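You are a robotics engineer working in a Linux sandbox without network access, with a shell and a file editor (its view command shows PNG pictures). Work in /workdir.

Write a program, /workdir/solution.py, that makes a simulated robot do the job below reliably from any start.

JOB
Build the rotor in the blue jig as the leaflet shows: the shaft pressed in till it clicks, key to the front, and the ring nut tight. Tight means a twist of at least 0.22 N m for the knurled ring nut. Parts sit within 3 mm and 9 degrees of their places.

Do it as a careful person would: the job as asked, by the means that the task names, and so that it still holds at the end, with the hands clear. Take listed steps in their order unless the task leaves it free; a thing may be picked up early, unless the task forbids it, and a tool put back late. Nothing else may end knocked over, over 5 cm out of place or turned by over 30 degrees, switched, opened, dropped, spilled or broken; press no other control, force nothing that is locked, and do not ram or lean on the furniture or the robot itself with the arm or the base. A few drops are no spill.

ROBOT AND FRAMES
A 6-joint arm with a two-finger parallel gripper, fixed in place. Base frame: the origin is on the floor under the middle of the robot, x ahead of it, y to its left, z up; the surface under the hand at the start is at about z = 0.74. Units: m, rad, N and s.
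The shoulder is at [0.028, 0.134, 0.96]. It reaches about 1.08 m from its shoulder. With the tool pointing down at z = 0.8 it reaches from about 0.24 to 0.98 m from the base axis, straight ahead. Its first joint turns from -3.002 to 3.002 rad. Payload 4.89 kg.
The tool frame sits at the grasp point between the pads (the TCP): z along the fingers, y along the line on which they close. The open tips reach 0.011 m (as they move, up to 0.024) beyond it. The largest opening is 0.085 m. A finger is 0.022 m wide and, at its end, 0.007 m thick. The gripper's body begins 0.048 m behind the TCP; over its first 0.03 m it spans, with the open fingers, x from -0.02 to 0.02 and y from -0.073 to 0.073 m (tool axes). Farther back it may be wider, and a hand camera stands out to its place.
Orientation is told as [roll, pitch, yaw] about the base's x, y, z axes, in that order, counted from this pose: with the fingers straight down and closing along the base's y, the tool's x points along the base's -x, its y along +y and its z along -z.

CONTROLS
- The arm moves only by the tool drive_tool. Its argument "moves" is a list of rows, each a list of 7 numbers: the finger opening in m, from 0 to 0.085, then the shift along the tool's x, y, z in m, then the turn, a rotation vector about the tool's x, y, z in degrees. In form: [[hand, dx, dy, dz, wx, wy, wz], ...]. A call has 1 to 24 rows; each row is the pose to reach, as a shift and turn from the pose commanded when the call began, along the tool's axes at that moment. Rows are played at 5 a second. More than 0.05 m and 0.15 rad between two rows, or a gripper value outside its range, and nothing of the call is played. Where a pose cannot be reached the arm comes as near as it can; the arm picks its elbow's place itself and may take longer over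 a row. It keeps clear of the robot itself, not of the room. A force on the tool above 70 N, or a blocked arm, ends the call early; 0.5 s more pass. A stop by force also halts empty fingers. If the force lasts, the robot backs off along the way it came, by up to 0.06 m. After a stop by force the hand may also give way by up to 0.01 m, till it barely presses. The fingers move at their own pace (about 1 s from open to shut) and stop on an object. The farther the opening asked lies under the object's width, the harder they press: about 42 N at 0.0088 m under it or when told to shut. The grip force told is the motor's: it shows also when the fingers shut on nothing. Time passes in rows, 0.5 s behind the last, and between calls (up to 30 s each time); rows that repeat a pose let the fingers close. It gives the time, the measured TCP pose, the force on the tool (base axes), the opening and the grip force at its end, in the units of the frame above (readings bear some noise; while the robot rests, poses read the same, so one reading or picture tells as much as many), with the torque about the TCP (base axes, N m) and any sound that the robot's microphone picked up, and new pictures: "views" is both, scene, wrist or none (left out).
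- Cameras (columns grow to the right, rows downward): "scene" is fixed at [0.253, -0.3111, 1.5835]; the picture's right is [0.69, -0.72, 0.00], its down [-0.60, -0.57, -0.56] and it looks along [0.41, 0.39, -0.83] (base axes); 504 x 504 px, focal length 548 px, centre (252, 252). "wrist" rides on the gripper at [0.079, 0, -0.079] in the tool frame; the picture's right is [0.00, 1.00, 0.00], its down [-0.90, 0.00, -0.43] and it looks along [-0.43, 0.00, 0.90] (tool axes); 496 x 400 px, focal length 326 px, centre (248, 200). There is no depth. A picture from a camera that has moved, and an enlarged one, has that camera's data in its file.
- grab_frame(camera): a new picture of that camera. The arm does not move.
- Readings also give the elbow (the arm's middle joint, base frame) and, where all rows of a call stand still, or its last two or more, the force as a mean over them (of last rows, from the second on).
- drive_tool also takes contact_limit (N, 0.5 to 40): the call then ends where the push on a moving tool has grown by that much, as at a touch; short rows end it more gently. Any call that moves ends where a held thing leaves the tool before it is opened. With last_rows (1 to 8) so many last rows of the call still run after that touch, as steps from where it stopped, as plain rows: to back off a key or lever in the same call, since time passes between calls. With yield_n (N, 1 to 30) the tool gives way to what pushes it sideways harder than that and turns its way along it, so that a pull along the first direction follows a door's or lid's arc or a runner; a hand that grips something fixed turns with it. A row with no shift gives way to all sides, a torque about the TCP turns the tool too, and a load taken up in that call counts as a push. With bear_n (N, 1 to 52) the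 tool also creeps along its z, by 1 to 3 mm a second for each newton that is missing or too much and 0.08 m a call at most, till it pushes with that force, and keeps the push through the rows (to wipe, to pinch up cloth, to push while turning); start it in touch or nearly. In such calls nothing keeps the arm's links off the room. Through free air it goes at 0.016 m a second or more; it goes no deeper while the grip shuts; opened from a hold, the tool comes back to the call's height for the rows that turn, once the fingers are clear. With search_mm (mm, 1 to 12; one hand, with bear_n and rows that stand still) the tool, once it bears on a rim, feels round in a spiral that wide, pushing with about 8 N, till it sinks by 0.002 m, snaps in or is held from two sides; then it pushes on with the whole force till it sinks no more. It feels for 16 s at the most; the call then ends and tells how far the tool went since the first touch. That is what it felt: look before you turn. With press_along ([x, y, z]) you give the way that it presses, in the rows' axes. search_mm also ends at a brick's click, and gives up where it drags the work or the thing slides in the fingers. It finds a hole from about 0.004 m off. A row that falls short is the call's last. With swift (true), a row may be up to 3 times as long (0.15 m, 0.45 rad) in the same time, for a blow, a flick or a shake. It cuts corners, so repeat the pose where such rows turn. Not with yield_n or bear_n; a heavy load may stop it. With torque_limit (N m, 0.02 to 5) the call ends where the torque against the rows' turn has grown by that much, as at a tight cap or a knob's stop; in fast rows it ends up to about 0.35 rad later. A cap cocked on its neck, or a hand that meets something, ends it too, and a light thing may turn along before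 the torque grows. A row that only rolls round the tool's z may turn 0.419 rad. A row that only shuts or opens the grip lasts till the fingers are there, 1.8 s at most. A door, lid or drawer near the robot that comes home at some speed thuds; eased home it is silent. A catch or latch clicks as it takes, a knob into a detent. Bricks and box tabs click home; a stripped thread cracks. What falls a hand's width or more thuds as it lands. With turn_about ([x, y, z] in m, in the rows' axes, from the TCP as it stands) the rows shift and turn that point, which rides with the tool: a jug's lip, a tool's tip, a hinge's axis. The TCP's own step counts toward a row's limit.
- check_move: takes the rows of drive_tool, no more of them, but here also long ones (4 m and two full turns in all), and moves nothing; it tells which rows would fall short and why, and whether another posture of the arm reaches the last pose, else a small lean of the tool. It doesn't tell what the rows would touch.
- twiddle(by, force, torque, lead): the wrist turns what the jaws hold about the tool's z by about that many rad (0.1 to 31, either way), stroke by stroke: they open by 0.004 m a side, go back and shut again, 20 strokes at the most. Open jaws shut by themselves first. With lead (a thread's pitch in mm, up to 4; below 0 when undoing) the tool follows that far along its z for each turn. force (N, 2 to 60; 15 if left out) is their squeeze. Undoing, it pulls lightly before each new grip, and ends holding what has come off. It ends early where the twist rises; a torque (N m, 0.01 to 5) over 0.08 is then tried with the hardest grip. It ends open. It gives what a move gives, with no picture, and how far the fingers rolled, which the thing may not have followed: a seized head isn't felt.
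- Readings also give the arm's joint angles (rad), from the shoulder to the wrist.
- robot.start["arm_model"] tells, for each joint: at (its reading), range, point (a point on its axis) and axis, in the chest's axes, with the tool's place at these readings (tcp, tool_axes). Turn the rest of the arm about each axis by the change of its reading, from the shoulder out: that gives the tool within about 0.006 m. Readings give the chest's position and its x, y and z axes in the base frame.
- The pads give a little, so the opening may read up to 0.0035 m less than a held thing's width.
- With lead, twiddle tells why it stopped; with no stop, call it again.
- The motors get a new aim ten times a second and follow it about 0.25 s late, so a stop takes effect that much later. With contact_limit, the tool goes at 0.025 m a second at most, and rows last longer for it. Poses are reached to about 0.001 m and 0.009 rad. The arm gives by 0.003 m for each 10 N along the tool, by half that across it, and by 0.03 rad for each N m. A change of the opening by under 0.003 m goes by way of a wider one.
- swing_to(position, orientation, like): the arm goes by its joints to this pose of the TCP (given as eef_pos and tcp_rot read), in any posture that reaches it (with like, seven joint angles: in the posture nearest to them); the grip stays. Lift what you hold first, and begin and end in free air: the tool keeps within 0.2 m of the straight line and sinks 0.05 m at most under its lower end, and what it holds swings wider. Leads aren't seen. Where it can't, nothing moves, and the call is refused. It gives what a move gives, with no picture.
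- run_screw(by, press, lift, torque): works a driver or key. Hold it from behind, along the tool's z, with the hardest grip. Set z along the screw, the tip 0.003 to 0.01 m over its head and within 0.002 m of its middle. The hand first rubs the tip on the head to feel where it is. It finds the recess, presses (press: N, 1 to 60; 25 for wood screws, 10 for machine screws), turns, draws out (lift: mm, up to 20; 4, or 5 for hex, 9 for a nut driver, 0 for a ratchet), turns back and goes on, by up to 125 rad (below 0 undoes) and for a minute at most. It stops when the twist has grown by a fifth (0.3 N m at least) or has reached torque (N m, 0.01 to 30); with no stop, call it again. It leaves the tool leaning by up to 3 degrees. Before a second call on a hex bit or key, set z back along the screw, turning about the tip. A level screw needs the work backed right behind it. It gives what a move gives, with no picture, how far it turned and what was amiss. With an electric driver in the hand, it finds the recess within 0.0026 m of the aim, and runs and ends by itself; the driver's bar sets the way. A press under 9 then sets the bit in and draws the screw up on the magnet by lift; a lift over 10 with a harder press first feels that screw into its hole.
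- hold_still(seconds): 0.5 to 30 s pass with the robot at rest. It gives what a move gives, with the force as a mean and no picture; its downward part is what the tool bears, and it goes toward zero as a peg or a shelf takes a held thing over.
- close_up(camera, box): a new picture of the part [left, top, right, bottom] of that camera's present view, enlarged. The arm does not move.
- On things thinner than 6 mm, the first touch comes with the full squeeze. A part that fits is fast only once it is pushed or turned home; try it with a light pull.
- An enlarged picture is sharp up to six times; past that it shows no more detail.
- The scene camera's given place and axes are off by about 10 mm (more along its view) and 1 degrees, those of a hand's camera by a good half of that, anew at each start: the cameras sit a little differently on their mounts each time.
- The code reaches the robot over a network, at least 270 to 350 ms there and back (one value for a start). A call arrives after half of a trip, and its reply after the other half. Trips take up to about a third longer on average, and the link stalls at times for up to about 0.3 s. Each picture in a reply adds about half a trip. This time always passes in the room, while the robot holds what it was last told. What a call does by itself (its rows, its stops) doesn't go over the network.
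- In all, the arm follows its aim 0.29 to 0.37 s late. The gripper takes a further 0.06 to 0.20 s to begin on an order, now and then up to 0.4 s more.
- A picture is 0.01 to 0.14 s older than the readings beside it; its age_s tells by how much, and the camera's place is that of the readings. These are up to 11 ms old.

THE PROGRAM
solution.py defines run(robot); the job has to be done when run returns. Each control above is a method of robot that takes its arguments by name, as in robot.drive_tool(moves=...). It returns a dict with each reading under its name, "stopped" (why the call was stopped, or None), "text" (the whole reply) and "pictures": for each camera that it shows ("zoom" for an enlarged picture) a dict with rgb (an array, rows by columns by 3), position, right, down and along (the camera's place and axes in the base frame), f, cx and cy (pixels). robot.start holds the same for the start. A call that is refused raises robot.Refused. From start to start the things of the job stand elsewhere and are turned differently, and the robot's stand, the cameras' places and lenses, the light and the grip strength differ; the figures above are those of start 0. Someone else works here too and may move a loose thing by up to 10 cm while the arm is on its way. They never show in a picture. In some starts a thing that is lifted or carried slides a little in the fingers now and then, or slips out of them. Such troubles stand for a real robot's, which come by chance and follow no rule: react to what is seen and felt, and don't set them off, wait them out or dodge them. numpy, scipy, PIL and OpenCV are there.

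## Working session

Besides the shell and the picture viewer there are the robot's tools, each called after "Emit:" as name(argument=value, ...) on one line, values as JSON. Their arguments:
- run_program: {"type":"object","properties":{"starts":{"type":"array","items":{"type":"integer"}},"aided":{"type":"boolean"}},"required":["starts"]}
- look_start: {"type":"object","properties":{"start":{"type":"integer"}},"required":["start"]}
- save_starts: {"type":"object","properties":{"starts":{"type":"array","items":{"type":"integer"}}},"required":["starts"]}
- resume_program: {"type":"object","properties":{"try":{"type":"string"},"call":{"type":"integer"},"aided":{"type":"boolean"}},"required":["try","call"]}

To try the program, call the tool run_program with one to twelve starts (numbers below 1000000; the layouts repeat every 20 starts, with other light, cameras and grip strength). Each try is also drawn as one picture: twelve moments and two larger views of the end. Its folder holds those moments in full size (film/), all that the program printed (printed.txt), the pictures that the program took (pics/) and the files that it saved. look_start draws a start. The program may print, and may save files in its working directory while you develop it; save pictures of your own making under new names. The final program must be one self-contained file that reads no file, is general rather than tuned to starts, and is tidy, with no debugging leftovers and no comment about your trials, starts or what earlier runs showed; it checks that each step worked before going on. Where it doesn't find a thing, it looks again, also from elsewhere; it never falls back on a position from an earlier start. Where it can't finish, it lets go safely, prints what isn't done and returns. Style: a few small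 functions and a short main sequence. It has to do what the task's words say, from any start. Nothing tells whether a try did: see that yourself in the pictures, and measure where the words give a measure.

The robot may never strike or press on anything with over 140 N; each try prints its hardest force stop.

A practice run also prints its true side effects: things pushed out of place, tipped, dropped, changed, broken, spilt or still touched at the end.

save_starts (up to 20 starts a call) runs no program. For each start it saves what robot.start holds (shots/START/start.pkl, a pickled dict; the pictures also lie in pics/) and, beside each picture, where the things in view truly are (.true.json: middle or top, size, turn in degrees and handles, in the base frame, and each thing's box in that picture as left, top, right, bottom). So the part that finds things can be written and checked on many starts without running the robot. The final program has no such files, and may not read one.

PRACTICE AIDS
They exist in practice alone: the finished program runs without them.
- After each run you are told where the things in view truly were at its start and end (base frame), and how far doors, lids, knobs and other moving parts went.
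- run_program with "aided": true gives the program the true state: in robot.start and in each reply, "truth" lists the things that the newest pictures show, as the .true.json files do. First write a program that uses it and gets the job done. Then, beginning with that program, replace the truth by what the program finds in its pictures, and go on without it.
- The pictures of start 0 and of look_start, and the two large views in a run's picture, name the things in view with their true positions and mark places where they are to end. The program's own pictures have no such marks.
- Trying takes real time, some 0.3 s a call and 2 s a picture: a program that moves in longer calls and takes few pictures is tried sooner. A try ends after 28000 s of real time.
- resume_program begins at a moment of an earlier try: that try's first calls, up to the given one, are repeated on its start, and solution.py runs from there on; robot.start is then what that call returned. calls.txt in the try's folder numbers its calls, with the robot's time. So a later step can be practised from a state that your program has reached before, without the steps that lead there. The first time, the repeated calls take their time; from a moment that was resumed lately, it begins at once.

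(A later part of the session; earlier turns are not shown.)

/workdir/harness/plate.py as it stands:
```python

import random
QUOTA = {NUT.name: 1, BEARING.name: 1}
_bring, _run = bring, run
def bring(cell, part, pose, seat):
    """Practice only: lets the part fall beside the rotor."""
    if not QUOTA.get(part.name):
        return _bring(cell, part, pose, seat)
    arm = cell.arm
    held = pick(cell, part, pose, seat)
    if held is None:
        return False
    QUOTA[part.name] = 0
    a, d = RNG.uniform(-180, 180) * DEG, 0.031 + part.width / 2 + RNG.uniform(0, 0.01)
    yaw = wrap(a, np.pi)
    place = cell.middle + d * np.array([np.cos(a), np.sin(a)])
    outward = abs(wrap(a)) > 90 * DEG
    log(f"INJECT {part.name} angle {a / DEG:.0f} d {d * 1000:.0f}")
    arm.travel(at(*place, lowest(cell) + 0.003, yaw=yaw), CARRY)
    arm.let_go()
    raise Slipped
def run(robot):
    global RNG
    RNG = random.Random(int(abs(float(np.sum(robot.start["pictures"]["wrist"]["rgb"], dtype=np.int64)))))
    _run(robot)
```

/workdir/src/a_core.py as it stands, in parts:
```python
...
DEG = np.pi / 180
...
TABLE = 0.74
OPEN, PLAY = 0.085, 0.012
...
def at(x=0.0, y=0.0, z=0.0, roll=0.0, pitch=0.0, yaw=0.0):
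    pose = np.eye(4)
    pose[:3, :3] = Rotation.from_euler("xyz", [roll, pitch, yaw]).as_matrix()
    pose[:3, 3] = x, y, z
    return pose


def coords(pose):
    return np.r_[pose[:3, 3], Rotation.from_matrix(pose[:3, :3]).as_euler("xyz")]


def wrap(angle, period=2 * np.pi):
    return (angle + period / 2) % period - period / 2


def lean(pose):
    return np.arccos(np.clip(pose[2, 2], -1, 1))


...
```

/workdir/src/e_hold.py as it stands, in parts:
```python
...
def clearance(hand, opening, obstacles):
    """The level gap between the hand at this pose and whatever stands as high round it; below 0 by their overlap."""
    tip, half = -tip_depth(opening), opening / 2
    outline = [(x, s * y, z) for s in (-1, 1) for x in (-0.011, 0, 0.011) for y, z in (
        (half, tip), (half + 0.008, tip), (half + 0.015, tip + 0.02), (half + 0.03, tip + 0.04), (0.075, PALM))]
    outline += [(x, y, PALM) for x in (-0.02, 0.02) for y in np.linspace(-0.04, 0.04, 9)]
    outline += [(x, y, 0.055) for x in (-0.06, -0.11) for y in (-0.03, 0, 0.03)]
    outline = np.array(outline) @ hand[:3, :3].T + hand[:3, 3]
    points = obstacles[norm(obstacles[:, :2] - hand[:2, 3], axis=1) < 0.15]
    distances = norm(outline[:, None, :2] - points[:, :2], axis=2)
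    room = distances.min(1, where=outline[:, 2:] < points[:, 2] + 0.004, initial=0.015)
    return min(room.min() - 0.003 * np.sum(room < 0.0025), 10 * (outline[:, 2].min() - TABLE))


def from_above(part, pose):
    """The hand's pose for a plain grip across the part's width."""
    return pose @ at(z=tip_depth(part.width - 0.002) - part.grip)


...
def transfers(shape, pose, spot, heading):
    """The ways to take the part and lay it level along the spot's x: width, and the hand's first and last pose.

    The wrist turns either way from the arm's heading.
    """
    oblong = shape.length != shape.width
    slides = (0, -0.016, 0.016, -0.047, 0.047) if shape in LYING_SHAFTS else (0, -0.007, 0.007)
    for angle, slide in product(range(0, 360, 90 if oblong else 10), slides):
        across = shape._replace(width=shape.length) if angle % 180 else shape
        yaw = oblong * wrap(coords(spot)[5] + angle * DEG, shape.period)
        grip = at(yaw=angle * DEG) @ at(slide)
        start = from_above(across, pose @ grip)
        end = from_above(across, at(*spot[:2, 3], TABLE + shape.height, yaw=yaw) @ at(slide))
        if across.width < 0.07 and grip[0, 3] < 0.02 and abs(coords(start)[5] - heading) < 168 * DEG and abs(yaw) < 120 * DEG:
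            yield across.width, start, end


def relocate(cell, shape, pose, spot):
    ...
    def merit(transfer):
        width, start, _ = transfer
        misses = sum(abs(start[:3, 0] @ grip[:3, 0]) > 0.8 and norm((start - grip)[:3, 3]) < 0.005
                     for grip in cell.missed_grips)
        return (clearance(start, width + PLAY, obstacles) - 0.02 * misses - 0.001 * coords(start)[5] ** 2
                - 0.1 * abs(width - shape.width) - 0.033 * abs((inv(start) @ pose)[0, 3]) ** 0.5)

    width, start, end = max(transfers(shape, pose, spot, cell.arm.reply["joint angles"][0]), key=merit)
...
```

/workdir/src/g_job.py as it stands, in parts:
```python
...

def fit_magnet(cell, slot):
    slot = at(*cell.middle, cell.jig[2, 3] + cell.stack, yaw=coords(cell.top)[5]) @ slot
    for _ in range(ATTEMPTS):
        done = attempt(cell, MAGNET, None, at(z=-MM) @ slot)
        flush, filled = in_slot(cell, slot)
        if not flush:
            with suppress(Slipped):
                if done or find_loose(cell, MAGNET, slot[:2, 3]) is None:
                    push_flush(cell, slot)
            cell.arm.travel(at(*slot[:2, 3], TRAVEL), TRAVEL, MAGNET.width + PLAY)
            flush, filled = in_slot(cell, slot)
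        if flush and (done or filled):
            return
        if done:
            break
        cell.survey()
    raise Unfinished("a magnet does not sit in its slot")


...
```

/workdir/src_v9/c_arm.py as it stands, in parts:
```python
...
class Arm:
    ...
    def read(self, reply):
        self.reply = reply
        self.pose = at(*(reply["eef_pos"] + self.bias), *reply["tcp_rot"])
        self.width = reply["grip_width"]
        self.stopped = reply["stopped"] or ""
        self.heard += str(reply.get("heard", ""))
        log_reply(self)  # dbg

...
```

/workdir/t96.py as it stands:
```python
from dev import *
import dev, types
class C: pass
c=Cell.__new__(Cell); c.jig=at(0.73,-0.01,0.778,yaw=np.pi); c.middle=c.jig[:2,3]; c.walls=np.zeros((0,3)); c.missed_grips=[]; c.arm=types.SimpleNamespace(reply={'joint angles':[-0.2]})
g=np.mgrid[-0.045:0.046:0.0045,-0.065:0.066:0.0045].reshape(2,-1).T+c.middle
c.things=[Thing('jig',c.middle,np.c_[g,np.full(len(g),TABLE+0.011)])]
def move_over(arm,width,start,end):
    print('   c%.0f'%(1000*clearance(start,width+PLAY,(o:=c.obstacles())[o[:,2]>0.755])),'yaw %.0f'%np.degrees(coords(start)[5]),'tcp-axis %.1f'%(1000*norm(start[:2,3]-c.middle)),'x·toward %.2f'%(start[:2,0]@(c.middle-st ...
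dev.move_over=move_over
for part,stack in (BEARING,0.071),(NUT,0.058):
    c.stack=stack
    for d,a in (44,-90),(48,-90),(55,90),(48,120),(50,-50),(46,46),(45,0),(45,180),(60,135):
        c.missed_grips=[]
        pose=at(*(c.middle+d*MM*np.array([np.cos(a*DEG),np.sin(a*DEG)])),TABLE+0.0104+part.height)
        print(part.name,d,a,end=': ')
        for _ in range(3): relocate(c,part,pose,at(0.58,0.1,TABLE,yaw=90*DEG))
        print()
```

Emit:
run_program(starts=[41,42,43,44,45,46,51,52,53,54,55,56], aided=true)

```text
start 41: the program ran to its end; ended at 998 s after 376 calls; force stops 0; side effects: none; picture: runs/041_start41/film.png
truly, at the start (base frame, m): end ring middle [0.549, -0.046, 0.744], turned -9.0 degrees; lamination pack middle [0.655, 0.229, 0.749], turned -118.0 degrees; lamination pack middle [0.799, -0.042, 0.749], turned 71.0 degrees; end ring middle [0.645, -0.227, 0.744], turned -120.0 degrees; magnet block middle [0.74, -0.207, 0.761], turned -90.0 degrees; magnet block middle [0.74, -0.252, 0.761], turned -90.0 degrees; magnet block middle [0.74, -0.297, 0.761], turned -90.0 degrees; magnet block middle [0.74, -0.342, 0.761], turned -90.0 degrees; ball bearing middle [0.589, -0.407, 0.744], turned 72.0 degrees; rotor shaft middle [0.76, 0.11, 0.803], turned -50.0 degrees; knurled ring nut middle [0.522, -0.271, 0.746], turned 108.0 degrees
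truly, at the end (base frame, m): end ring middle [0.68, -0.06, 0.788], turned -92.0 degrees; lamination pack middle [0.68, -0.06, 0.819], turned -91.0 degrees; lamination pack middle [0.68, -0.06, 0.801], turned -91.0 degrees; end ring middle [0.68, -0.06, 0.832], turned -91.0 degrees; ball bearing middle [0.68, -0.06, 0.853], turned 60.0 degrees; rotor shaft middle [0.68, -0.06, 0.814], turned -90.0 degrees; knurled ring nut middle [0.68, -0.06, 0.842], turned -101.0 degrees; leaflet middle [0.975, -0.129, 0.873], turned -94.0 degrees
The rotor is built.

start 42: the program ran to its end; ended at 1112 s after 396 calls; force stops 0; side effects: none; picture: runs/041_start42/film.png
truly, at the start (base frame, m): end ring middle [0.547, 0.029, 0.744], turned -58.0 degrees; lamination pack middle [0.55, 0.17, 0.749], turned 149.0 degrees; lamination pack middle [0.454, -0.126, 0.749], turned -142.0 degrees; end ring middle [0.513, -0.227, 0.744], turned -87.0 degrees; magnet block middle [0.64, -0.257, 0.761], turned -90.0 degrees; magnet block middle [0.64, -0.302, 0.761], turned -90.0 degrees; magnet block middle [0.64, -0.347, 0.761], turned -90.0 degrees; magnet block middle [0.64, -0.392, 0.761], turned -90.0 degrees; ball bearing middle [0.742, -0.428, 0.744], turned -106.0 degrees; rotor shaft middle [0.66, 0.06, 0.803], turned -50.0 degrees; knurled ring nut middle [0.537, -0.297, 0.746], turned 120.0 degrees
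truly, at the end (base frame, m): end ring middle [0.58, -0.11, 0.832], turned -90.0 degrees; lamination pack middle [0.58, -0.11, 0.819], turned -90.0 degrees; lamination pack middle [0.58, -0.11, 0.801], turned -90.0 degrees; end ring middle [0.58, -0.11, 0.788], turned -91.0 degrees; ball bearing middle [0.58, -0.11, 0.853], turned -76.0 degrees; rotor shaft middle [0.58, -0.11, 0.814], turned -90.0 degrees; knurled ring nut middle [0.58, -0.11, 0.842], turned 26.0 degrees; leaflet middle [0.846, -0.075, 0.873], turned -98.0 degrees
The rotor is built.

start 43: the program ran to its end; ended at 1204 s after 461 calls; force stops 0; side effects: none; picture: runs/041_start43/film.png
truly, at the start (base frame, m): lamination pack middle [0.419, -0.014, 0.749], turned 24.0 degrees; end ring middle [0.5, -0.108, 0.744], turned 18.0 degrees; magnet block middle [0.64, -0.158, 0.761], turned -90.0 degrees; magnet block middle [0.64, -0.203, 0.761], turned -90.0 degrees; magnet block middle [0.64, -0.248, 0.761], turned -90.0 degrees; magnet block middle [0.64, -0.293, 0.761], turned -90.0 degrees; ball bearing middle [0.413, -0.292, 0.744], turned -22.0 degrees; rotor shaft middle [0.66, 0.16, 0.803], turned -50.0 degrees; knurled ring nut middle [0.447, -0.208, 0.746], turned 92.0 degrees
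truly, at the end (base frame, m): end ring middle [0.58, -0.01, 0.788], turned -89.0 degrees; lamination pack middle [0.58, -0.01, 0.801], turned -89.0 degrees; lamination pack middle [0.58, -0.01, 0.819], turned -89.0 degrees; end ring middle [0.58, -0.01, 0.832], turned -90.0 degrees; ball bearing middle [0.58, -0.01, 0.853], turned -163.0 degrees; rotor shaft middle [0.58, -0.01, 0.814], turned -90.0 degrees; knurled ring nut middle [0.58, -0.01, 0.842], turned -166.0 degrees; leaflet middle [0.81, -0.118, 0.873], turned -78.0 degrees
The rotor is built.

start 44: the program ran to its end; ended at 1088 s after 409 calls; force stops 0; side effects: none; picture: runs/041_start44/film.png
truly, at the start (base frame, m): end ring middle [0.613, 0.094, 0.744], turned 87.0 degrees; lamination pack middle [0.786, -0.018, 0.749], turned 116.0 degrees; lamination pack middle [0.66, 0.243, 0.749], turned 176.0 degrees; end ring middle [0.579, -0.175, 0.744], turned -95.0 degrees; magnet block middle [0.74, -0.207, 0.761], turned -90.0 degrees; magnet block middle [0.74, -0.252, 0.761], turned -90.0 degrees; magnet block middle [0.74, -0.297, 0.761], turned -90.0 degrees; magnet block middle [0.74, -0.342, 0.761], turned -90.0 degrees; ball bearing middle [0.8, -0.389, 0.744], turned -156.0 degrees; rotor shaft middle [0.76, 0.11, 0.803], turned -50.0 degrees; knurled ring nut middle [0.641, -0.348, 0.746], turned 46.0 degrees
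truly, at the end (base frame, m): end ring middle [0.68, -0.06, 0.788], turned -91.0 degrees; lamination pack middle [0.68, -0.06, 0.801], turned -91.0 degrees; lamination pack middle [0.68, -0.06, 0.819], turned -91.0 degrees; end ring middle [0.68, -0.06, 0.832], turned -91.0 degrees; ball bearing middle [0.68, -0.059, 0.853], turned -179.0 degrees; rotor shaft middle [0.68, -0.06, 0.814], turned -90.0 degrees; knurled ring nut middle [0.68, -0.06, 0.842], turned 52.0 degrees; leaflet middle [1.008, -0.071, 0.873], turned -88.0 degrees
The rotor is built.

start 45: the program ran to its end; ended at 918 s after 345 calls; force stops 0; side effects: none; picture: runs/041_start45/film.png
truly, at the start (base frame, m): end ring middle [0.49, -0.066, 0.744], turned -75.0 degrees; lamination pack middle [0.741, -0.067, 0.749], turned -88.0 degrees; lamination pack middle [0.601, 0.187, 0.749], turned 12.0 degrees; end ring middle [0.539, -0.266, 0.744], turned 152.0 degrees; magnet block middle [0.69, -0.257, 0.761], turned -90.0 degrees; magnet block middle [0.69, -0.302, 0.761], turned -90.0 degrees; magnet block middle [0.69, -0.347, 0.761], turned -90.0 degrees; magnet block middle [0.69, -0.392, 0.761], turned -90.0 degrees; ball bearing middle [0.762, -0.377, 0.744], turned -118.0 degrees; rotor shaft middle [0.71, 0.06, 0.803], turned -50.0 degrees; knurled ring nut middle [0.634, -0.248, 0.746], turned 87.0 degrees; leaflet middle [0.935, 0.004, 0.873], turned -84.0 degrees
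truly, at the end (base frame, m): end ring middle [0.63, -0.11, 0.788], turned -89.0 degrees; lamination pack middle [0.63, -0.11, 0.801], turned -91.0 degrees; lamination pack middle [0.63, -0.11, 0.819], turned -91.0 degrees; end ring middle [0.63, -0.11, 0.832], turned -90.0 degrees; ball bearing middle [0.63, -0.11, 0.853], turned 51.0 degrees; rotor shaft middle [0.63, -0.11, 0.814], turned -90.0 degrees; knurled ring nut middle [0.63, -0.11, 0.842], turned 88.0 degrees; leaflet middle [0.935, 0.004, 0.873], turned -84.0 degrees
The rotor is built.

start 46: the program ran to its end; ended at 1290 s after 464 calls; force stops 0; side effects: none; picture: runs/041_start46/film.png
truly, at the start (base frame, m): end ring middle [0.585, 0.071, 0.744], turned -154.0 degrees; lamination pack middle [0.461, 0.159, 0.749], turned -4.0 degrees; lamination pack middle [0.631, 0.29, 0.749], turned 25.0 degrees; end ring middle [0.499, -0.028, 0.744], turned 87.0 degrees; magnet block middle [0.69, -0.208, 0.761], turned -90.0 degrees; magnet block middle [0.69, -0.253, 0.761], turned -90.0 degrees; magnet block middle [0.69, -0.298, 0.761], turned -90.0 degrees; magnet block middle [0.69, -0.343, 0.761], turned -90.0 degrees; ball bearing middle [0.572, -0.351, 0.744], turned -20.0 degrees; rotor shaft middle [0.71, 0.11, 0.803], turned -50.0 degrees; knurled ring nut middle [0.505, -0.16, 0.746], turned 24.0 degrees; leaflet middle [0.851, -0.145, 0.873], turned -93.0 degrees
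truly, at the end (base frame, m): end ring middle [0.63, -0.06, 0.832], turned -92.0 degrees; lamination pack middle [0.63, -0.06, 0.801], turned -92.0 degrees; lamination pack middle [0.63, -0.06, 0.819], turned -91.0 degrees; end ring middle [0.63, -0.06, 0.788], turned -92.0 degrees; ball bearing middle [0.63, -0.06, 0.853], turned -27.0 degrees; rotor shaft middle [0.63, -0.06, 0.814], turned -90.0 degrees; knurled ring nut middle [0.63, -0.06, 0.842], turned -4.0 degrees; leaflet middle [0.851, -0.145, 0.873], turned -93.0 degrees
The rotor is built.

start 51: the program ran to its end; ended at 1488 s after 500 calls; force stops 0; side effects: none; picture: runs/041_start51/film.png
truly, at the start (base frame, m): end ring middle [0.651, 0.16, 0.744], turned -92.0 degrees; lamination pack middle [0.518, 0.049, 0.749], turned -68.0 degrees; lamination pack middle [0.524, 0.306, 0.749], turned -54.0 degrees; end ring middle [0.569, -0.154, 0.744], turned -134.0 degrees; magnet block middle [0.74, -0.157, 0.761], turned -90.0 degrees; magnet block middle [0.74, -0.202, 0.761], turned -90.0 degrees; magnet block middle [0.74, -0.247, 0.761], turned -90.0 degrees; magnet block middle [0.74, -0.292, 0.761], turned -90.0 degrees; ball bearing middle [0.754, -0.458, 0.744], turned 15.0 degrees; rotor shaft middle [0.76, 0.16, 0.803], turned -50.0 degrees; knurled ring nut middle [0.667, -0.191, 0.746], turned 45.0 degrees
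truly, at the end (base frame, m): end ring middle [0.68, -0.01, 0.788], turned -92.0 degrees; lamination pack middle [0.68, -0.01, 0.801], turned -90.0 degrees; lamination pack middle [0.68, -0.01, 0.819], turned -91.0 degrees; end ring middle [0.68, -0.01, 0.832], turned -90.0 degrees; ball bearing middle [0.68, -0.01, 0.853], turned -153.0 degrees; rotor shaft middle [0.68, -0.01, 0.814], turned -90.0 degrees; knurled ring nut middle [0.68, -0.01, 0.842], turned -178.0 degrees; leaflet middle [0.996, 0.097, 0.873], turned -87.0 degrees
The rotor is built.

start 52: the program ran to its end; ended at 848 s after 311 calls; force stops 0; side effects: none; picture: runs/041_start52/film.png
truly, at the start (base frame, m): end ring middle [0.405, 0.06, 0.744], turned 0.0 degrees; lamination pack middle [0.702, -0.14, 0.749], turned -162.0 degrees; lamination pack middle [0.714, 0.183, 0.749], turned -18.0 degrees; end ring middle [0.415, -0.171, 0.744], turned -53.0 degrees; magnet block middle [0.64, -0.257, 0.761], turned -90.0 degrees; magnet block middle [0.64, -0.302, 0.761], turned -90.0 degrees; magnet block middle [0.64, -0.347, 0.761], turned -90.0 degrees; magnet block middle [0.64, -0.392, 0.761], turned -90.0 degrees; ball bearing middle [0.434, -0.471, 0.744], turned -82.0 degrees; rotor shaft middle [0.66, 0.06, 0.803], turned -50.0 degrees; knurled ring nut middle [0.384, -0.335, 0.746], turned 147.0 degrees
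truly, at the end (base frame, m): end ring middle [0.58, -0.11, 0.832], turned -90.0 degrees; lamination pack middle [0.58, -0.11, 0.801], turned -90.0 degrees; lamination pack middle [0.58, -0.11, 0.819], turned -90.0 degrees; end ring middle [0.58, -0.11, 0.788], turned -91.0 degrees; ball bearing middle [0.58, -0.11, 0.853], turned 82.0 degrees; rotor shaft middle [0.58, -0.11, 0.814], turned -90.0 degrees; knurled ring nut middle [0.58, -0.11, 0.842], turned -100.0 degrees; leaflet middle [0.87, -0.14, 0.873], turned -86.0 degrees
The rotor is built.

start 53: the program ran to its end; ended at 2288 s after 790 calls; force stops 0; side effects: none; picture: runs/041_start53/film.png
truly, at the start (base frame, m): end ring middle [0.496, 0.107, 0.744], turned 2.0 degrees; lamination pack middle [0.565, -0.037, 0.749], turned 111.0 degrees; lamination pack middle [0.869, 0.312, 0.749], turned 27.0 degrees; end ring middle [0.542, -0.148, 0.744], turned 50.0 degrees; magnet block middle [0.74, -0.107, 0.761], turned -90.0 degrees; magnet block middle [0.74, -0.152, 0.761], turned -90.0 degrees; magnet block middle [0.74, -0.197, 0.761], turned -90.0 degrees; magnet block middle [0.74, -0.242, 0.761], turned -90.0 degrees; ball bearing middle [0.552, -0.247, 0.744], turned 102.0 degrees; rotor shaft middle [0.76, 0.21, 0.803], turned -50.0 degrees; knurled ring nut middle [0.68, -0.086, 0.746], turned 100.0 degrees
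truly, at the end (base frame, m): end ring middle [0.68, 0.04, 0.788], turned -90.0 degrees; lamination pack middle [0.68, 0.04, 0.801], turned -90.0 degrees; lamination pack middle [0.68, 0.04, 0.819], turned -90.0 degrees; end ring middle [0.68, 0.04, 0.832], turned -90.0 degrees; ball bearing middle [0.698, 0.004, 0.754], turned 22.0 degrees; rotor shaft middle [0.68, 0.04, 0.814], turned -90.0 degrees; knurled ring nut middle [0.68, 0.04, 0.842], turned -102.0 degrees; leaflet middle [0.971, -0.085, 0.873], turned -93.0 degrees
Stopped: no ball bearing was found. Not done: ball bearing.

start 54: the program ran to its end; ended at 984 s after 361 calls; force stops 0; side effects: none; picture: runs/041_start54/film.png
truly, at the start (base frame, m): end ring middle [0.56, 0.025, 0.744], turned 37.0 degrees; lamination pack middle [0.736, 0.313, 0.749], turned 146.0 degrees; lamination pack middle [0.739, 0.166, 0.749], turned 80.0 degrees; end ring middle [0.65, -0.147, 0.744], turned -124.0 degrees; magnet block middle [0.79, -0.157, 0.761], turned -90.0 degrees; magnet block middle [0.79, -0.202, 0.761], turned -90.0 degrees; magnet block middle [0.79, -0.247, 0.761], turned -90.0 degrees; magnet block middle [0.79, -0.292, 0.761], turned -90.0 degrees; ball bearing middle [0.681, -0.41, 0.744], turned -138.0 degrees; rotor shaft middle [0.81, 0.16, 0.803], turned -50.0 degrees; knurled ring nut middle [0.668, -0.247, 0.746], turned -96.0 degrees
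truly, at the end (base frame, m): end ring middle [0.73, -0.01, 0.832], turned -90.0 degrees; lamination pack middle [0.73, -0.01, 0.819], turned -90.0 degrees; lamination pack middle [0.73, -0.01, 0.801], turned -89.0 degrees; end ring middle [0.73, -0.01, 0.788], turned -89.0 degrees; ball bearing middle [0.73, -0.01, 0.853], turned 67.0 degrees; rotor shaft middle [0.73, -0.01, 0.814], turned -90.0 degrees; knurled ring nut middle [0.73, -0.01, 0.842], turned 47.0 degrees; leaflet middle [1.014, -0.127, 0.873], turned -97.0 degrees
The rotor is built.

start 55: the program ran to its end; ended at 3073 s after 1016 calls; force stops 0; side effects: none; picture: runs/041_start55/film.png
truly, at the start (base frame, m): end ring middle [0.611, 0.111, 0.744], turned -7.0 degrees; lamination pack middle [0.763, 0.312, 0.749], turned 5.0 degrees; lamination pack middle [0.56, 0.281, 0.749], turned -11.0 degrees; end ring middle [0.705, -0.128, 0.744], turned 40.0 degrees; magnet block middle [0.79, -0.108, 0.761], turned -90.0 degrees; magnet block middle [0.79, -0.153, 0.761], turned -90.0 degrees; magnet block middle [0.79, -0.198, 0.761], turned -90.0 degrees; magnet block middle [0.79, -0.243, 0.761], turned -90.0 degrees; ball bearing middle [0.615, -0.198, 0.744], turned -93.0 degrees; rotor shaft middle [0.81, 0.21, 0.803], turned -50.0 degrees; knurled ring nut middle [0.606, -0.138, 0.746], turned 83.0 degrees
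truly, at the end (base frame, m): end ring middle [0.73, 0.04, 0.788], turned -92.0 degrees; lamination pack middle [0.73, 0.04, 0.819], turned -92.0 degrees; lamination pack middle [0.73, 0.04, 0.801], turned -91.0 degrees; end ring middle [0.73, 0.04, 0.832], turned -91.0 degrees; ball bearing middle [0.749, -0.001, 0.754], turned -157.0 degrees; rotor shaft middle [0.73, 0.04, 0.814], turned -90.0 degrees; knurled ring nut middle [0.73, 0.04, 0.842], turned 0.0 degrees; leaflet middle [1.01, 0.075, 0.873], turned -101.0 degrees
Stopped: no ball bearing was found. Not done: ball bearing.

start 56: the program ran to its end; ended at 1071 s after 396 calls; force stops 0; side effects: none; picture: runs/041_start56/film.png
truly, at the start (base frame, m): end ring middle [0.545, 0.064, 0.744], turned 20.0 degrees; lamination pack middle [0.589, 0.318, 0.749], turned 17.0 degrees; lamination pack middle [0.526, 0.196, 0.749], turned -88.0 degrees; end ring middle [0.61, -0.101, 0.744], turned -27.0 degrees; magnet block middle [0.74, -0.108, 0.761], turned -90.0 degrees; magnet block middle [0.74, -0.153, 0.761], turned -90.0 degrees; magnet block middle [0.74, -0.198, 0.761], turned -90.0 degrees; magnet block middle [0.74, -0.243, 0.761], turned -90.0 degrees; ball bearing middle [0.499, -0.168, 0.744], turned -115.0 degrees; rotor shaft middle [0.76, 0.21, 0.803], turned -50.0 degrees; knurled ring nut middle [0.607, -0.181, 0.746], turned 160.0 degrees
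truly, at the end (base frame, m): end ring middle [0.68, 0.04, 0.788], turned -91.0 degrees; lamination pack middle [0.68, 0.04, 0.819], turned -91.0 degrees; lamination pack middle [0.68, 0.04, 0.801], turned -90.0 degrees; end ring middle [0.68, 0.04, 0.832], turned -91.0 degrees; ball bearing middle [0.68, 0.04, 0.853], turned 13.0 degrees; rotor shaft middle [0.68, 0.04, 0.814], turned -91.0 degrees; knurled ring nut middle [0.68, 0.04, 0.842], turned -49.0 degrees; leaflet middle [0.981, 0.038, 0.873], turned -87.0 degrees
The rotor is built.
```

```bash
cd /workdir; for s in 53 55; do echo "== $s"; sed -n '/INJECT ball/,$p' runs/041_start$s/log.txt | grep -E "^(INJECT|MISSED|relocate|likely|SLIPPED)|inspect.*level=False.*share 0.[789]|inspect.*level=True.*share 0.9" | sed -E 's/np.float64//g; s/posture [0-9] of//; s/level=//; s/ top.*//; s/inspect ball bearing//' | cut -c1-150 | head -14; done; grep -m1 -A14 "^relocate" <(sed -n '/INJECT ball/,$p' runs/041_start55/log.txt) | cut -c1-220
```

```text
== 53
INJECT ball bearing angle -70 d 45
likely [[694.0, 3.0], [651.0, 57.0], [649.0, -11.0], [766.0, 242.0], [648.0, 91.0], [744.0, -270.0], [712.0, 92.0], [717.0, 49.0], [651.0, 20.0]]
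fit060  False  [0.56, 0.49, 0.92, 0.59]: [693.8, -1.8, 757.9, 0.7, 0.4, -0.0] share 0.92 TRUE [694.0, -1.0, 754.0]
relocate -0.0008 0.026 [695.1, -8.9, 774.9, 0.2, -0.8, 100.0] [523.3, 39.7, 765.1, 0.0, 0.0, 0.0]
MISSED
fit062  False  [0.56, 0.48, 0.92, 0.53]: [693.9, -2.1, 757.9, 0.9, 0.0, -0.0] share 0.92 TRUE [694.0, -1.0, 754.0]
relocate -0.0127 0.026 [693.9, -2.3, 774.9, -0.4, -0.8, 120.0] [530.3, 39.7, 765.1, 0.0, 0.0, 0.0]
MISSED
fit064  False  [0.57, 0.47, 0.92, 0.54]: [693.7, -2.0, 757.6, 1.1, 0.1, -0.0] share 0.92 TRUE [694.0, -1.0, 754.0]
relocate -0.0168 0.026 [699.1, -6.8, 774.6, -0.8, -0.7, 140.0] [523.3, 39.7, 765.1, 0.0, 0.0, 0.0]
MISSED
fit066  False  [0.59, 0.49, 0.92, 0.53]: [693.7, -2.0, 757.4, 1.1, 0.2, -0.0] share 0.92 TRUE [694.0, -1.0, 754.0]
relocate -0.0202 0.026 [695.0, -9.2, 774.3, 0.0, -1.2, 100.0] [523.3, 39.7, 765.1, 0.0, 0.0, 0.0]
MISSED
== 55
INJECT ball bearing angle -63 d 45
likely [[749.0, 4.0], [774.0, -104.0], [787.0, -243.0], [761.0, 92.0], [697.0, 93.0], [692.0, 30.0], [695.0, 63.0], [697.0, -12.0], [776.0, -125.0]]
fit068  False  [0.59, 0.54, 0.92, 0.56]: [748.0, -1.0, 757.5, 1.2, 0.4, 0.0] share 0.92 TRUE [749.0, -1.0, 754.0]
relocate 0.0005 0.026 [750.6, -8.0, 774.4, -0.1, -1.3, 110.0] [572.2, 39.8, 765.1, 0.0, 0.0, 0.0]
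MISSED
fit070  False  [0.59, 0.49, 0.92, 0.6]: [748.0, -0.8, 757.0, 2.0, 0.5, 0.0] share 0.92 TRUE [749.0, -1.0, 754.0]
relocate -0.0108 0.026 [748.1, -1.4, 774.0, 0.1, -2.0, 100.0] [579.2, 39.8, 765.1, 0.0, 0.0, 0.0]
MISSED
fit072  False  [0.56, 0.5, 0.92, 0.55]: [748.0, -0.8, 757.0, 1.8, 0.4, 0.0] share 0.92 TRUE [749.0, -1.0, 754.0]
relocate -0.0144 0.026 [754.2, -4.8, 774.0, 1.4, 1.2, -30.0] [586.2, 39.8, 765.1, 0.0, 0.0, 0.0]
MISSED
fit074  False  [0.57, 0.49, 0.92, 0.54]: [748.0, -0.9, 757.3, 1.4, 0.3, -0.0] share 0.92 TRUE [749.0, -1.0, 754.0]
relocate -0.0189 0.026 [745.7, -7.9, 774.2, 0.8, -1.2, 70.0] [572.2, 39.8, 765.1, 0.0, 0.0, 0.0]
MISSED
relocate 0.0005 0.026 [750.6, -8.0, 774.4, -0.1, -1.3, 110.0] [572.2, 39.8, 765.1, 0.0, 0.0, 0.0]
   t=977.6 [747.4, 4.1, 946.0, -0.2, 0.0, 140.0] F[0.2, 0.1, -0.8] M[-0.03, 0.01, -0.02] w=85.1 g=0.0  
   t=981.1 [750.7, -7.6, 944.0, 0.3, -1.3, 110.1] F[-0.7, -0.1, 0.2] M[0.02, -0.02, -0.02] w=38.1 g=0.1  
   t=987.8 [751.7, -7.3, 799.8, -0.3, -1.3, 110.1] F[0.3, 0.7, 0.1] M[-0.02, -0.03, 0.01] w=38.1 g=0.1  
   t=990.8 [751.4, -8.1, 784.9, -0.4, -1.4, 110.1] F[0.1, -0.5, 1.1] M[0.04, 0.03, -0.03] w=38.1 g=0.0 stopped in row 10: the force on the tool changed by as much as was asked; the commanded po 
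   t=992.8 [751.4, -8.0, 784.9, -0.4, -1.4, 110.1] F[-0.3, 0.2, -0.5] M[0.01, 0.0, 0.0] w=0.0 g=19.6  
   t=994.8 [751.4, -7.9, 785.1, -0.0, -1.1, 110.1] F[-0.3, -0.2, 0.8] M[0.03, 0.04, -0.01] w=38.1 g=0.0  
MISSED
   t=996.5 [751.5, -7.8, 914.2, 0.0, -1.0, 110.1] F[-0.9, -0.2, 0.2] M[-0.02, -0.02, -0.01] w=38.1 g=0.0  
   t=1000.5 [747.8, -1.2, 915.0, 0.3, 0.0, 64.7] F[-0.7, -0.8, -0.5] M[0.03, -0.02, -0.01] w=85.1 g=0.0  
   t=1005.1 [747.4, -1.3, 915.5, -0.4, -0.1, 140.0] F[-0.6, 0.0, -1.8] M[0.03, -0.01, 0.0] w=85.1 g=0.0  
fit069 inspect ball bearing level=True posture 0 of [0.59, 0.49]: [745.8, 1.5, 748.0, 0.0, 0.0, -0.0] share 0.59 TRUE [749.0, -1.0, 754.0] top 758 yaw -157.0 tilt 0
fit070 inspect ball bearing level=False posture 0 of [0.59, 0.49, 0.92, 0.6]: [748.0, -0.8, 757.0, 2.0, 0.5, 0.0] share 0.92 TRUE [749.0, -1.0, 754.0] top 758 yaw -157.0 tilt 0
relocate -0.0108 0.026 [748.1, -1.4, 774.0, 0.1, -2.0, 100.0] [579.2, 39.8, 765.1, 0.0, 0.0, 0.0]
   t=1011.9 [747.4, -1.3, 945.1, -0.4, -0.1, 140.0] F[0.1, 0.7, -1.2] M[-0.02, -0.01, -0.02] w=85.1 g=0.1  
```

```bash
cd /workdir && python3 - <<'E'
def sub(f,a,b):
    s=open(f).read(); assert s.count(a)==1,(f,a,s.count(a)); open(f,'w').write(s.replace(a,b))
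E_='src/e_hold.py'
sub(E_,'for x in (-0.02, 0.02) for y in np.linspace(-0.04, 0.04, 9)]','for x in (-0.025, 0.025) for y in np.linspace(-0.04, 0.04, 9)]')
sub(E_,'''    for angle, slide in product(range(0, 360, 90 if oblong else 10), slides):
        across = shape._replace(width=shape.length) if angle % 180 else shape
        yaw = oblong * wrap(coords(spot)[5] + angle * DEG, shape.period)
        grip = at(yaw=angle * DEG) @ at(slide)
        start = from_above(across, pose @ grip)
        end = from_above(across, at(*spot[:2, 3], TABLE + shape.height, yaw=yaw) @ at(slide))
''','''    offsets = [at(slide) for slide in slides] + [at(z=0.003, pitch=-15 * DEG)]
    for angle, offset in product(range(0, 360, 90 if oblong else 10), offsets):
        across = shape._replace(width=shape.length) if angle % 180 else shape
        yaw = oblong * wrap(coords(spot)[5] + angle * DEG, shape.period)
        grip = at(yaw=angle * DEG) @ offset
        start = from_above(across, pose @ grip)
        end = from_above(across, at(*spot[:2, 3], TABLE + shape.height, yaw=yaw) @ offset)
''')
sub(E_,'''        return (clearance(start, width + PLAY, obstacles) - 0.02 * misses - 0.001 * coords(start)[5] ** 2
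                - 0.1 * abs(width - shape.width) - 0.033 * abs((inv(start) @ pose)[0, 3]) ** 0.5)
''','''        held = inv(start) @ pose
        return (clearance(start, width + PLAY, obstacles) - 0.02 * misses - 0.001 * coords(start)[5] ** 2
                - 0.1 * abs(width - shape.width) - 0.033 * abs(held[0, 3]) ** 0.5 - 0.025 * lean(held))
''')
s=open('t96.py').read()
s=s.replace("'yaw %.0f'%np.degrees(coords(start)[5]),","'yaw %.0f lean %.0f'%(np.degrees(coords(start)[5]),np.degrees(lean(start))),").replace("(44,-90),(48,-90)","(36,-70),(40,10),(44,-90),(48,-90)").replace("x·toward","x·t")
open('t96.py','w').write(s)
s=open('harness/plate.py').read()
s=s.replace("RNG.uniform(0, 0.01)","RNG.uniform(0, 0.004)").replace("def run(robot):","def fit_magnet(cell, slot):\n    pass\ndef run(robot):")
open('harness/plate.py','w').write(s)
E
python3 t96.py | grep -v "^$"
```

```text
ball bearing 36 -70:    c-14 yaw 110 lean 15 tcp-axis 40.4 x·t 0.97;   c-14 yaw 110 lean 0 tcp-axis 36.0 x·t 1.00;   c-27 yaw -30 lean 0 tcp-axis 41.6 x·t -0.83;
ball bearing 40 10:    c4 yaw -170 lean 15 tcp-axis 44.4 x·t 0.97;   c-17 yaw 10 lean 0 tcp-axis 40.0 x·t -1.00;   c-17 yaw 0 lean 15 tcp-axis 35.7 x·t -0.95;
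ball bearing 44 -90:    c8 yaw 90 lean 15 tcp-axis 48.4 x·t 0.97;   c-13 yaw 90 lean 0 tcp-axis 44.0 x·t 1.00;   c-14 yaw 90 lean 0 tcp-axis 37.0 x·t 1.00;
ball bearing 48 -90:    c12 yaw 90 lean 15 tcp-axis 52.4 x·t 0.97;   c-11 yaw 50 lean 0 tcp-axis 53.6 x·t 0.82;   c-14 yaw 70 lean 0 tcp-axis 48.0 x·t 0.94;
ball bearing 55 90:    c15 yaw -90 lean 15 tcp-axis 59.4 x·t 0.97;   c-2 yaw -90 lean 0 tcp-axis 55.0 x·t 1.00;   c-1 yaw -50 lean 15 tcp-axis 58.5 x·t 0.77;
ball bearing 48 120:    c12 yaw -60 lean 15 tcp-axis 52.4 x·t 0.97;   c-12 yaw -50 lean 0 tcp-axis 48.0 x·t 0.98;   c-11 yaw -20 lean 0 tcp-axis 53.6 x·t 0.82;
ball bearing 50 -50:    c13 yaw 130 lean 15 tcp-axis 54.4 x·t 0.97;   c-11 yaw -50 lean 0 tcp-axis 50.0 x·t -1.00;   c-11 yaw 90 lean 0 tcp-axis 55.5 x·t 0.82;
ball bearing 46 46:    c8 yaw -130 lean 15 tcp-axis 50.4 x·t 0.96;   c-15 yaw 10 lean 0 tcp-axis 51.8 x·t -0.85;   c-12 yaw -140 lean 0 tcp-axis 46.0 x·t 0.99;
ball bearing 45 0:    c5 yaw -170 lean 15 tcp-axis 49.4 x·t 0.95;   c-17 yaw 0 lean 0 tcp-axis 45.0 x·t -1.00;   c-5 yaw 150 lean 15 tcp-axis 48.9 x·t 0.86;
ball bearing 45 180:    c9 yaw 0 lean 15 tcp-axis 49.4 x·t 0.97;   c-14 yaw 0 lean 0 tcp-axis 45.0 x·t 1.00;   c-14 yaw 0 lean 0 tcp-axis 38.0 x·t 1.00;
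ball bearing 60 135:    c13 yaw -40 lean 0 tcp-axis 67.0 x·t 1.00;   c6 yaw -40 lean 0 tcp-axis 60.0 x·t 1.00;   c9 yaw -80 lean 15 tcp-axis 63.7 x·t 0.81;
ring nut 36 -70:    c-9 yaw 110 lean 15 tcp-axis 39.1 x·t 0.97;   c-23 yaw 80 lean 0 tcp-axis 42.2 x·t 0.90;   c-23 yaw 140 lean 0 tcp-axis 42.2 x·t 0.90;
ring nut 40 10:    c-1 yaw -170 lean 15 tcp-axis 43.1 x·t 0.97;   c-18 yaw -140 lean 0 tcp-axis 46.2 x·t 0.90;   c-24 yaw -20 lean 0 tcp-axis 46.2 x·t -0.90;
ring nut 44 -90:    c6 yaw 90 lean 15 tcp-axis 47.1 x·t 0.97;   c-14 yaw 60 lean 0 tcp-axis 50.2 x·t 0.90;   c-14 yaw 120 lean 0 tcp-axis 50.2 x·t 0.90;
ring nut 48 -90:    c10 yaw 90 lean 15 tcp-axis 51.1 x·t 0.97;   c-11 yaw 50 lean 0 tcp-axis 53.6 x·t 0.82;   c10 yaw 90 lean 15 tcp-axis 51.1 x·t 0.97;
ring nut 55 90:    c15 yaw -90 lean 15 tcp-axis 58.1 x·t 0.97;   c-5 yaw -60 lean 0 tcp-axis 61.2 x·t 0.89;   c-5 yaw -120 lean 0 tcp-axis 61.2 x·t 0.89;
ring nut 48 120:    c10 yaw -60 lean 15 tcp-axis 51.1 x·t 0.97;   c-11 yaw -20 lean 0 tcp-axis 53.6 x·t 0.82;   c-11 yaw -90 lean 0 tcp-axis 54.2 x·t 0.90;
ring nut 50 -50:    c12 yaw 130 lean 15 tcp-axis 53.1 x·t 0.97;   c-11 yaw 90 lean 0 tcp-axis 55.5 x·t 0.82;   c-14 yaw -10 lean 0 tcp-axis 55.5 x·t -0.82;
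ring nut 46 46:    c8 yaw -130 lean 15 tcp-axis 49.0 x·t 0.96;   c-11 yaw -100 lean 0 tcp-axis 52.0 x·t 0.87;   c-15 yaw 10 lean 0 tcp-axis 51.8 x·t -0.85;
ring nut 45 0:    c-17 yaw 0 lean 0 tcp-axis 52.0 x·t -1.00;   c-17 yaw 0 lean 0 tcp-axis 45.0 x·t -1.00;   c-17 yaw 0 lean 0 tcp-axis 38.0 x·t -1.00;
ring nut 45 180:    c8 yaw 0 lean 15 tcp-axis 48.1 x·t 0.97;   c-14 yaw -30 lean 0 tcp-axis 51.2 x·t 0.90;   c-14 yaw 30 lean 0 tcp-axis 51.2 x·t 0.90;
ring nut 60 135:    c13 yaw -40 lean 0 tcp-axis 67.0 x·t 1.00;   c6 yaw -40 lean 0 tcp-axis 60.0 x·t 1.00;   c7 yaw -80 lean 15 tcp-axis 62.5 x·t 0.81;
```

```bash
cd /workdir && python3 - <<'E'
f='src/e_hold.py'; s=open(f).read()
a='for x in (-0.06, -0.11) for y in (-0.03, 0, 0.03)]'; assert s.count(a)==1
open(f,'w').write(s.replace(a,'for x in (-0.06, -0.085, -0.11) for y in np.linspace(-0.03, 0.03, 7)]'))
E
python3 t96.py | grep -v "^$" | cut -c1-75; ./build.sh && cat harness/plate.py >> solution.py && python3 -m py_compile solution.py && echo ok
```

```text
ball bearing 36 -70:    c-14 yaw 110 lean 15 tcp-axis 40.4 x·t 0.97;   c-14
ball bearing 40 10:    c4 yaw -170 lean 15 tcp-axis 44.4 x·t 0.97;   c-14 y
ball bearing 44 -90:    c8 yaw 90 lean 15 tcp-axis 48.4 x·t 0.97;   c-13 ya
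ball bearing 48 -90:    c12 yaw 90 lean 15 tcp-axis 52.4 x·t 0.97;   c-11 y
ball bearing 55 90:    c15 yaw -90 lean 15 tcp-axis 59.4 x·t 0.97;   c-2 ya
ball bearing 48 120:    c12 yaw -60 lean 15 tcp-axis 52.4 x·t 0.97;   c-12 
ball bearing 50 -50:    c13 yaw 130 lean 15 tcp-axis 54.4 x·t 0.97;   c-8 y
ball bearing 46 46:    c8 yaw -130 lean 15 tcp-axis 50.4 x·t 0.96;   c-12 y
ball bearing 45 0:    c5 yaw -170 lean 15 tcp-axis 49.4 x·t 0.95;   c-5 yaw
ball bearing 45 180:    c9 yaw 0 lean 15 tcp-axis 49.4 x·t 0.97;   c-14 yaw
ball bearing 60 135:    c13 yaw -40 lean 0 tcp-axis 67.0 x·t 1.00;   c6 yaw
ring nut 36 -70:    c-9 yaw 110 lean 15 tcp-axis 39.1 x·t 0.97;   c-23 yaw 
ring nut 40 10:    c-1 yaw -170 lean 15 tcp-axis 43.1 x·t 0.97;   c-18 yaw 
ring nut 44 -90:    c6 yaw 90 lean 15 tcp-axis 47.1 x·t 0.97;   c-14 yaw 60
ring nut 48 -90:    c10 yaw 90 lean 15 tcp-axis 51.1 x·t 0.97;   c-11 yaw 5
ring nut 55 90:    c15 yaw -90 lean 15 tcp-axis 58.1 x·t 0.97;   c-5 yaw -6
ring nut 48 120:    c10 yaw -60 lean 15 tcp-axis 51.1 x·t 0.97;   c-11 yaw 
ring nut 50 -50:    c12 yaw 130 lean 15 tcp-axis 53.1 x·t 0.97;   c-11 yaw 
ring nut 46 46:    c8 yaw -130 lean 15 tcp-axis 49.0 x·t 0.96;   c-11 yaw -
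ring nut 45 0:    c6 yaw -170 lean 15 tcp-axis 48.0 x·t 0.95;   c-9 yaw 150
ring nut 45 180:    c8 yaw 0 lean 15 tcp-axis 48.1 x·t 0.97;   c-14 yaw -30
ring nut 60 135:    c13 yaw -40 lean 0 tcp-axis 67.0 x·t 1.00;   c6 yaw -40
ok
```

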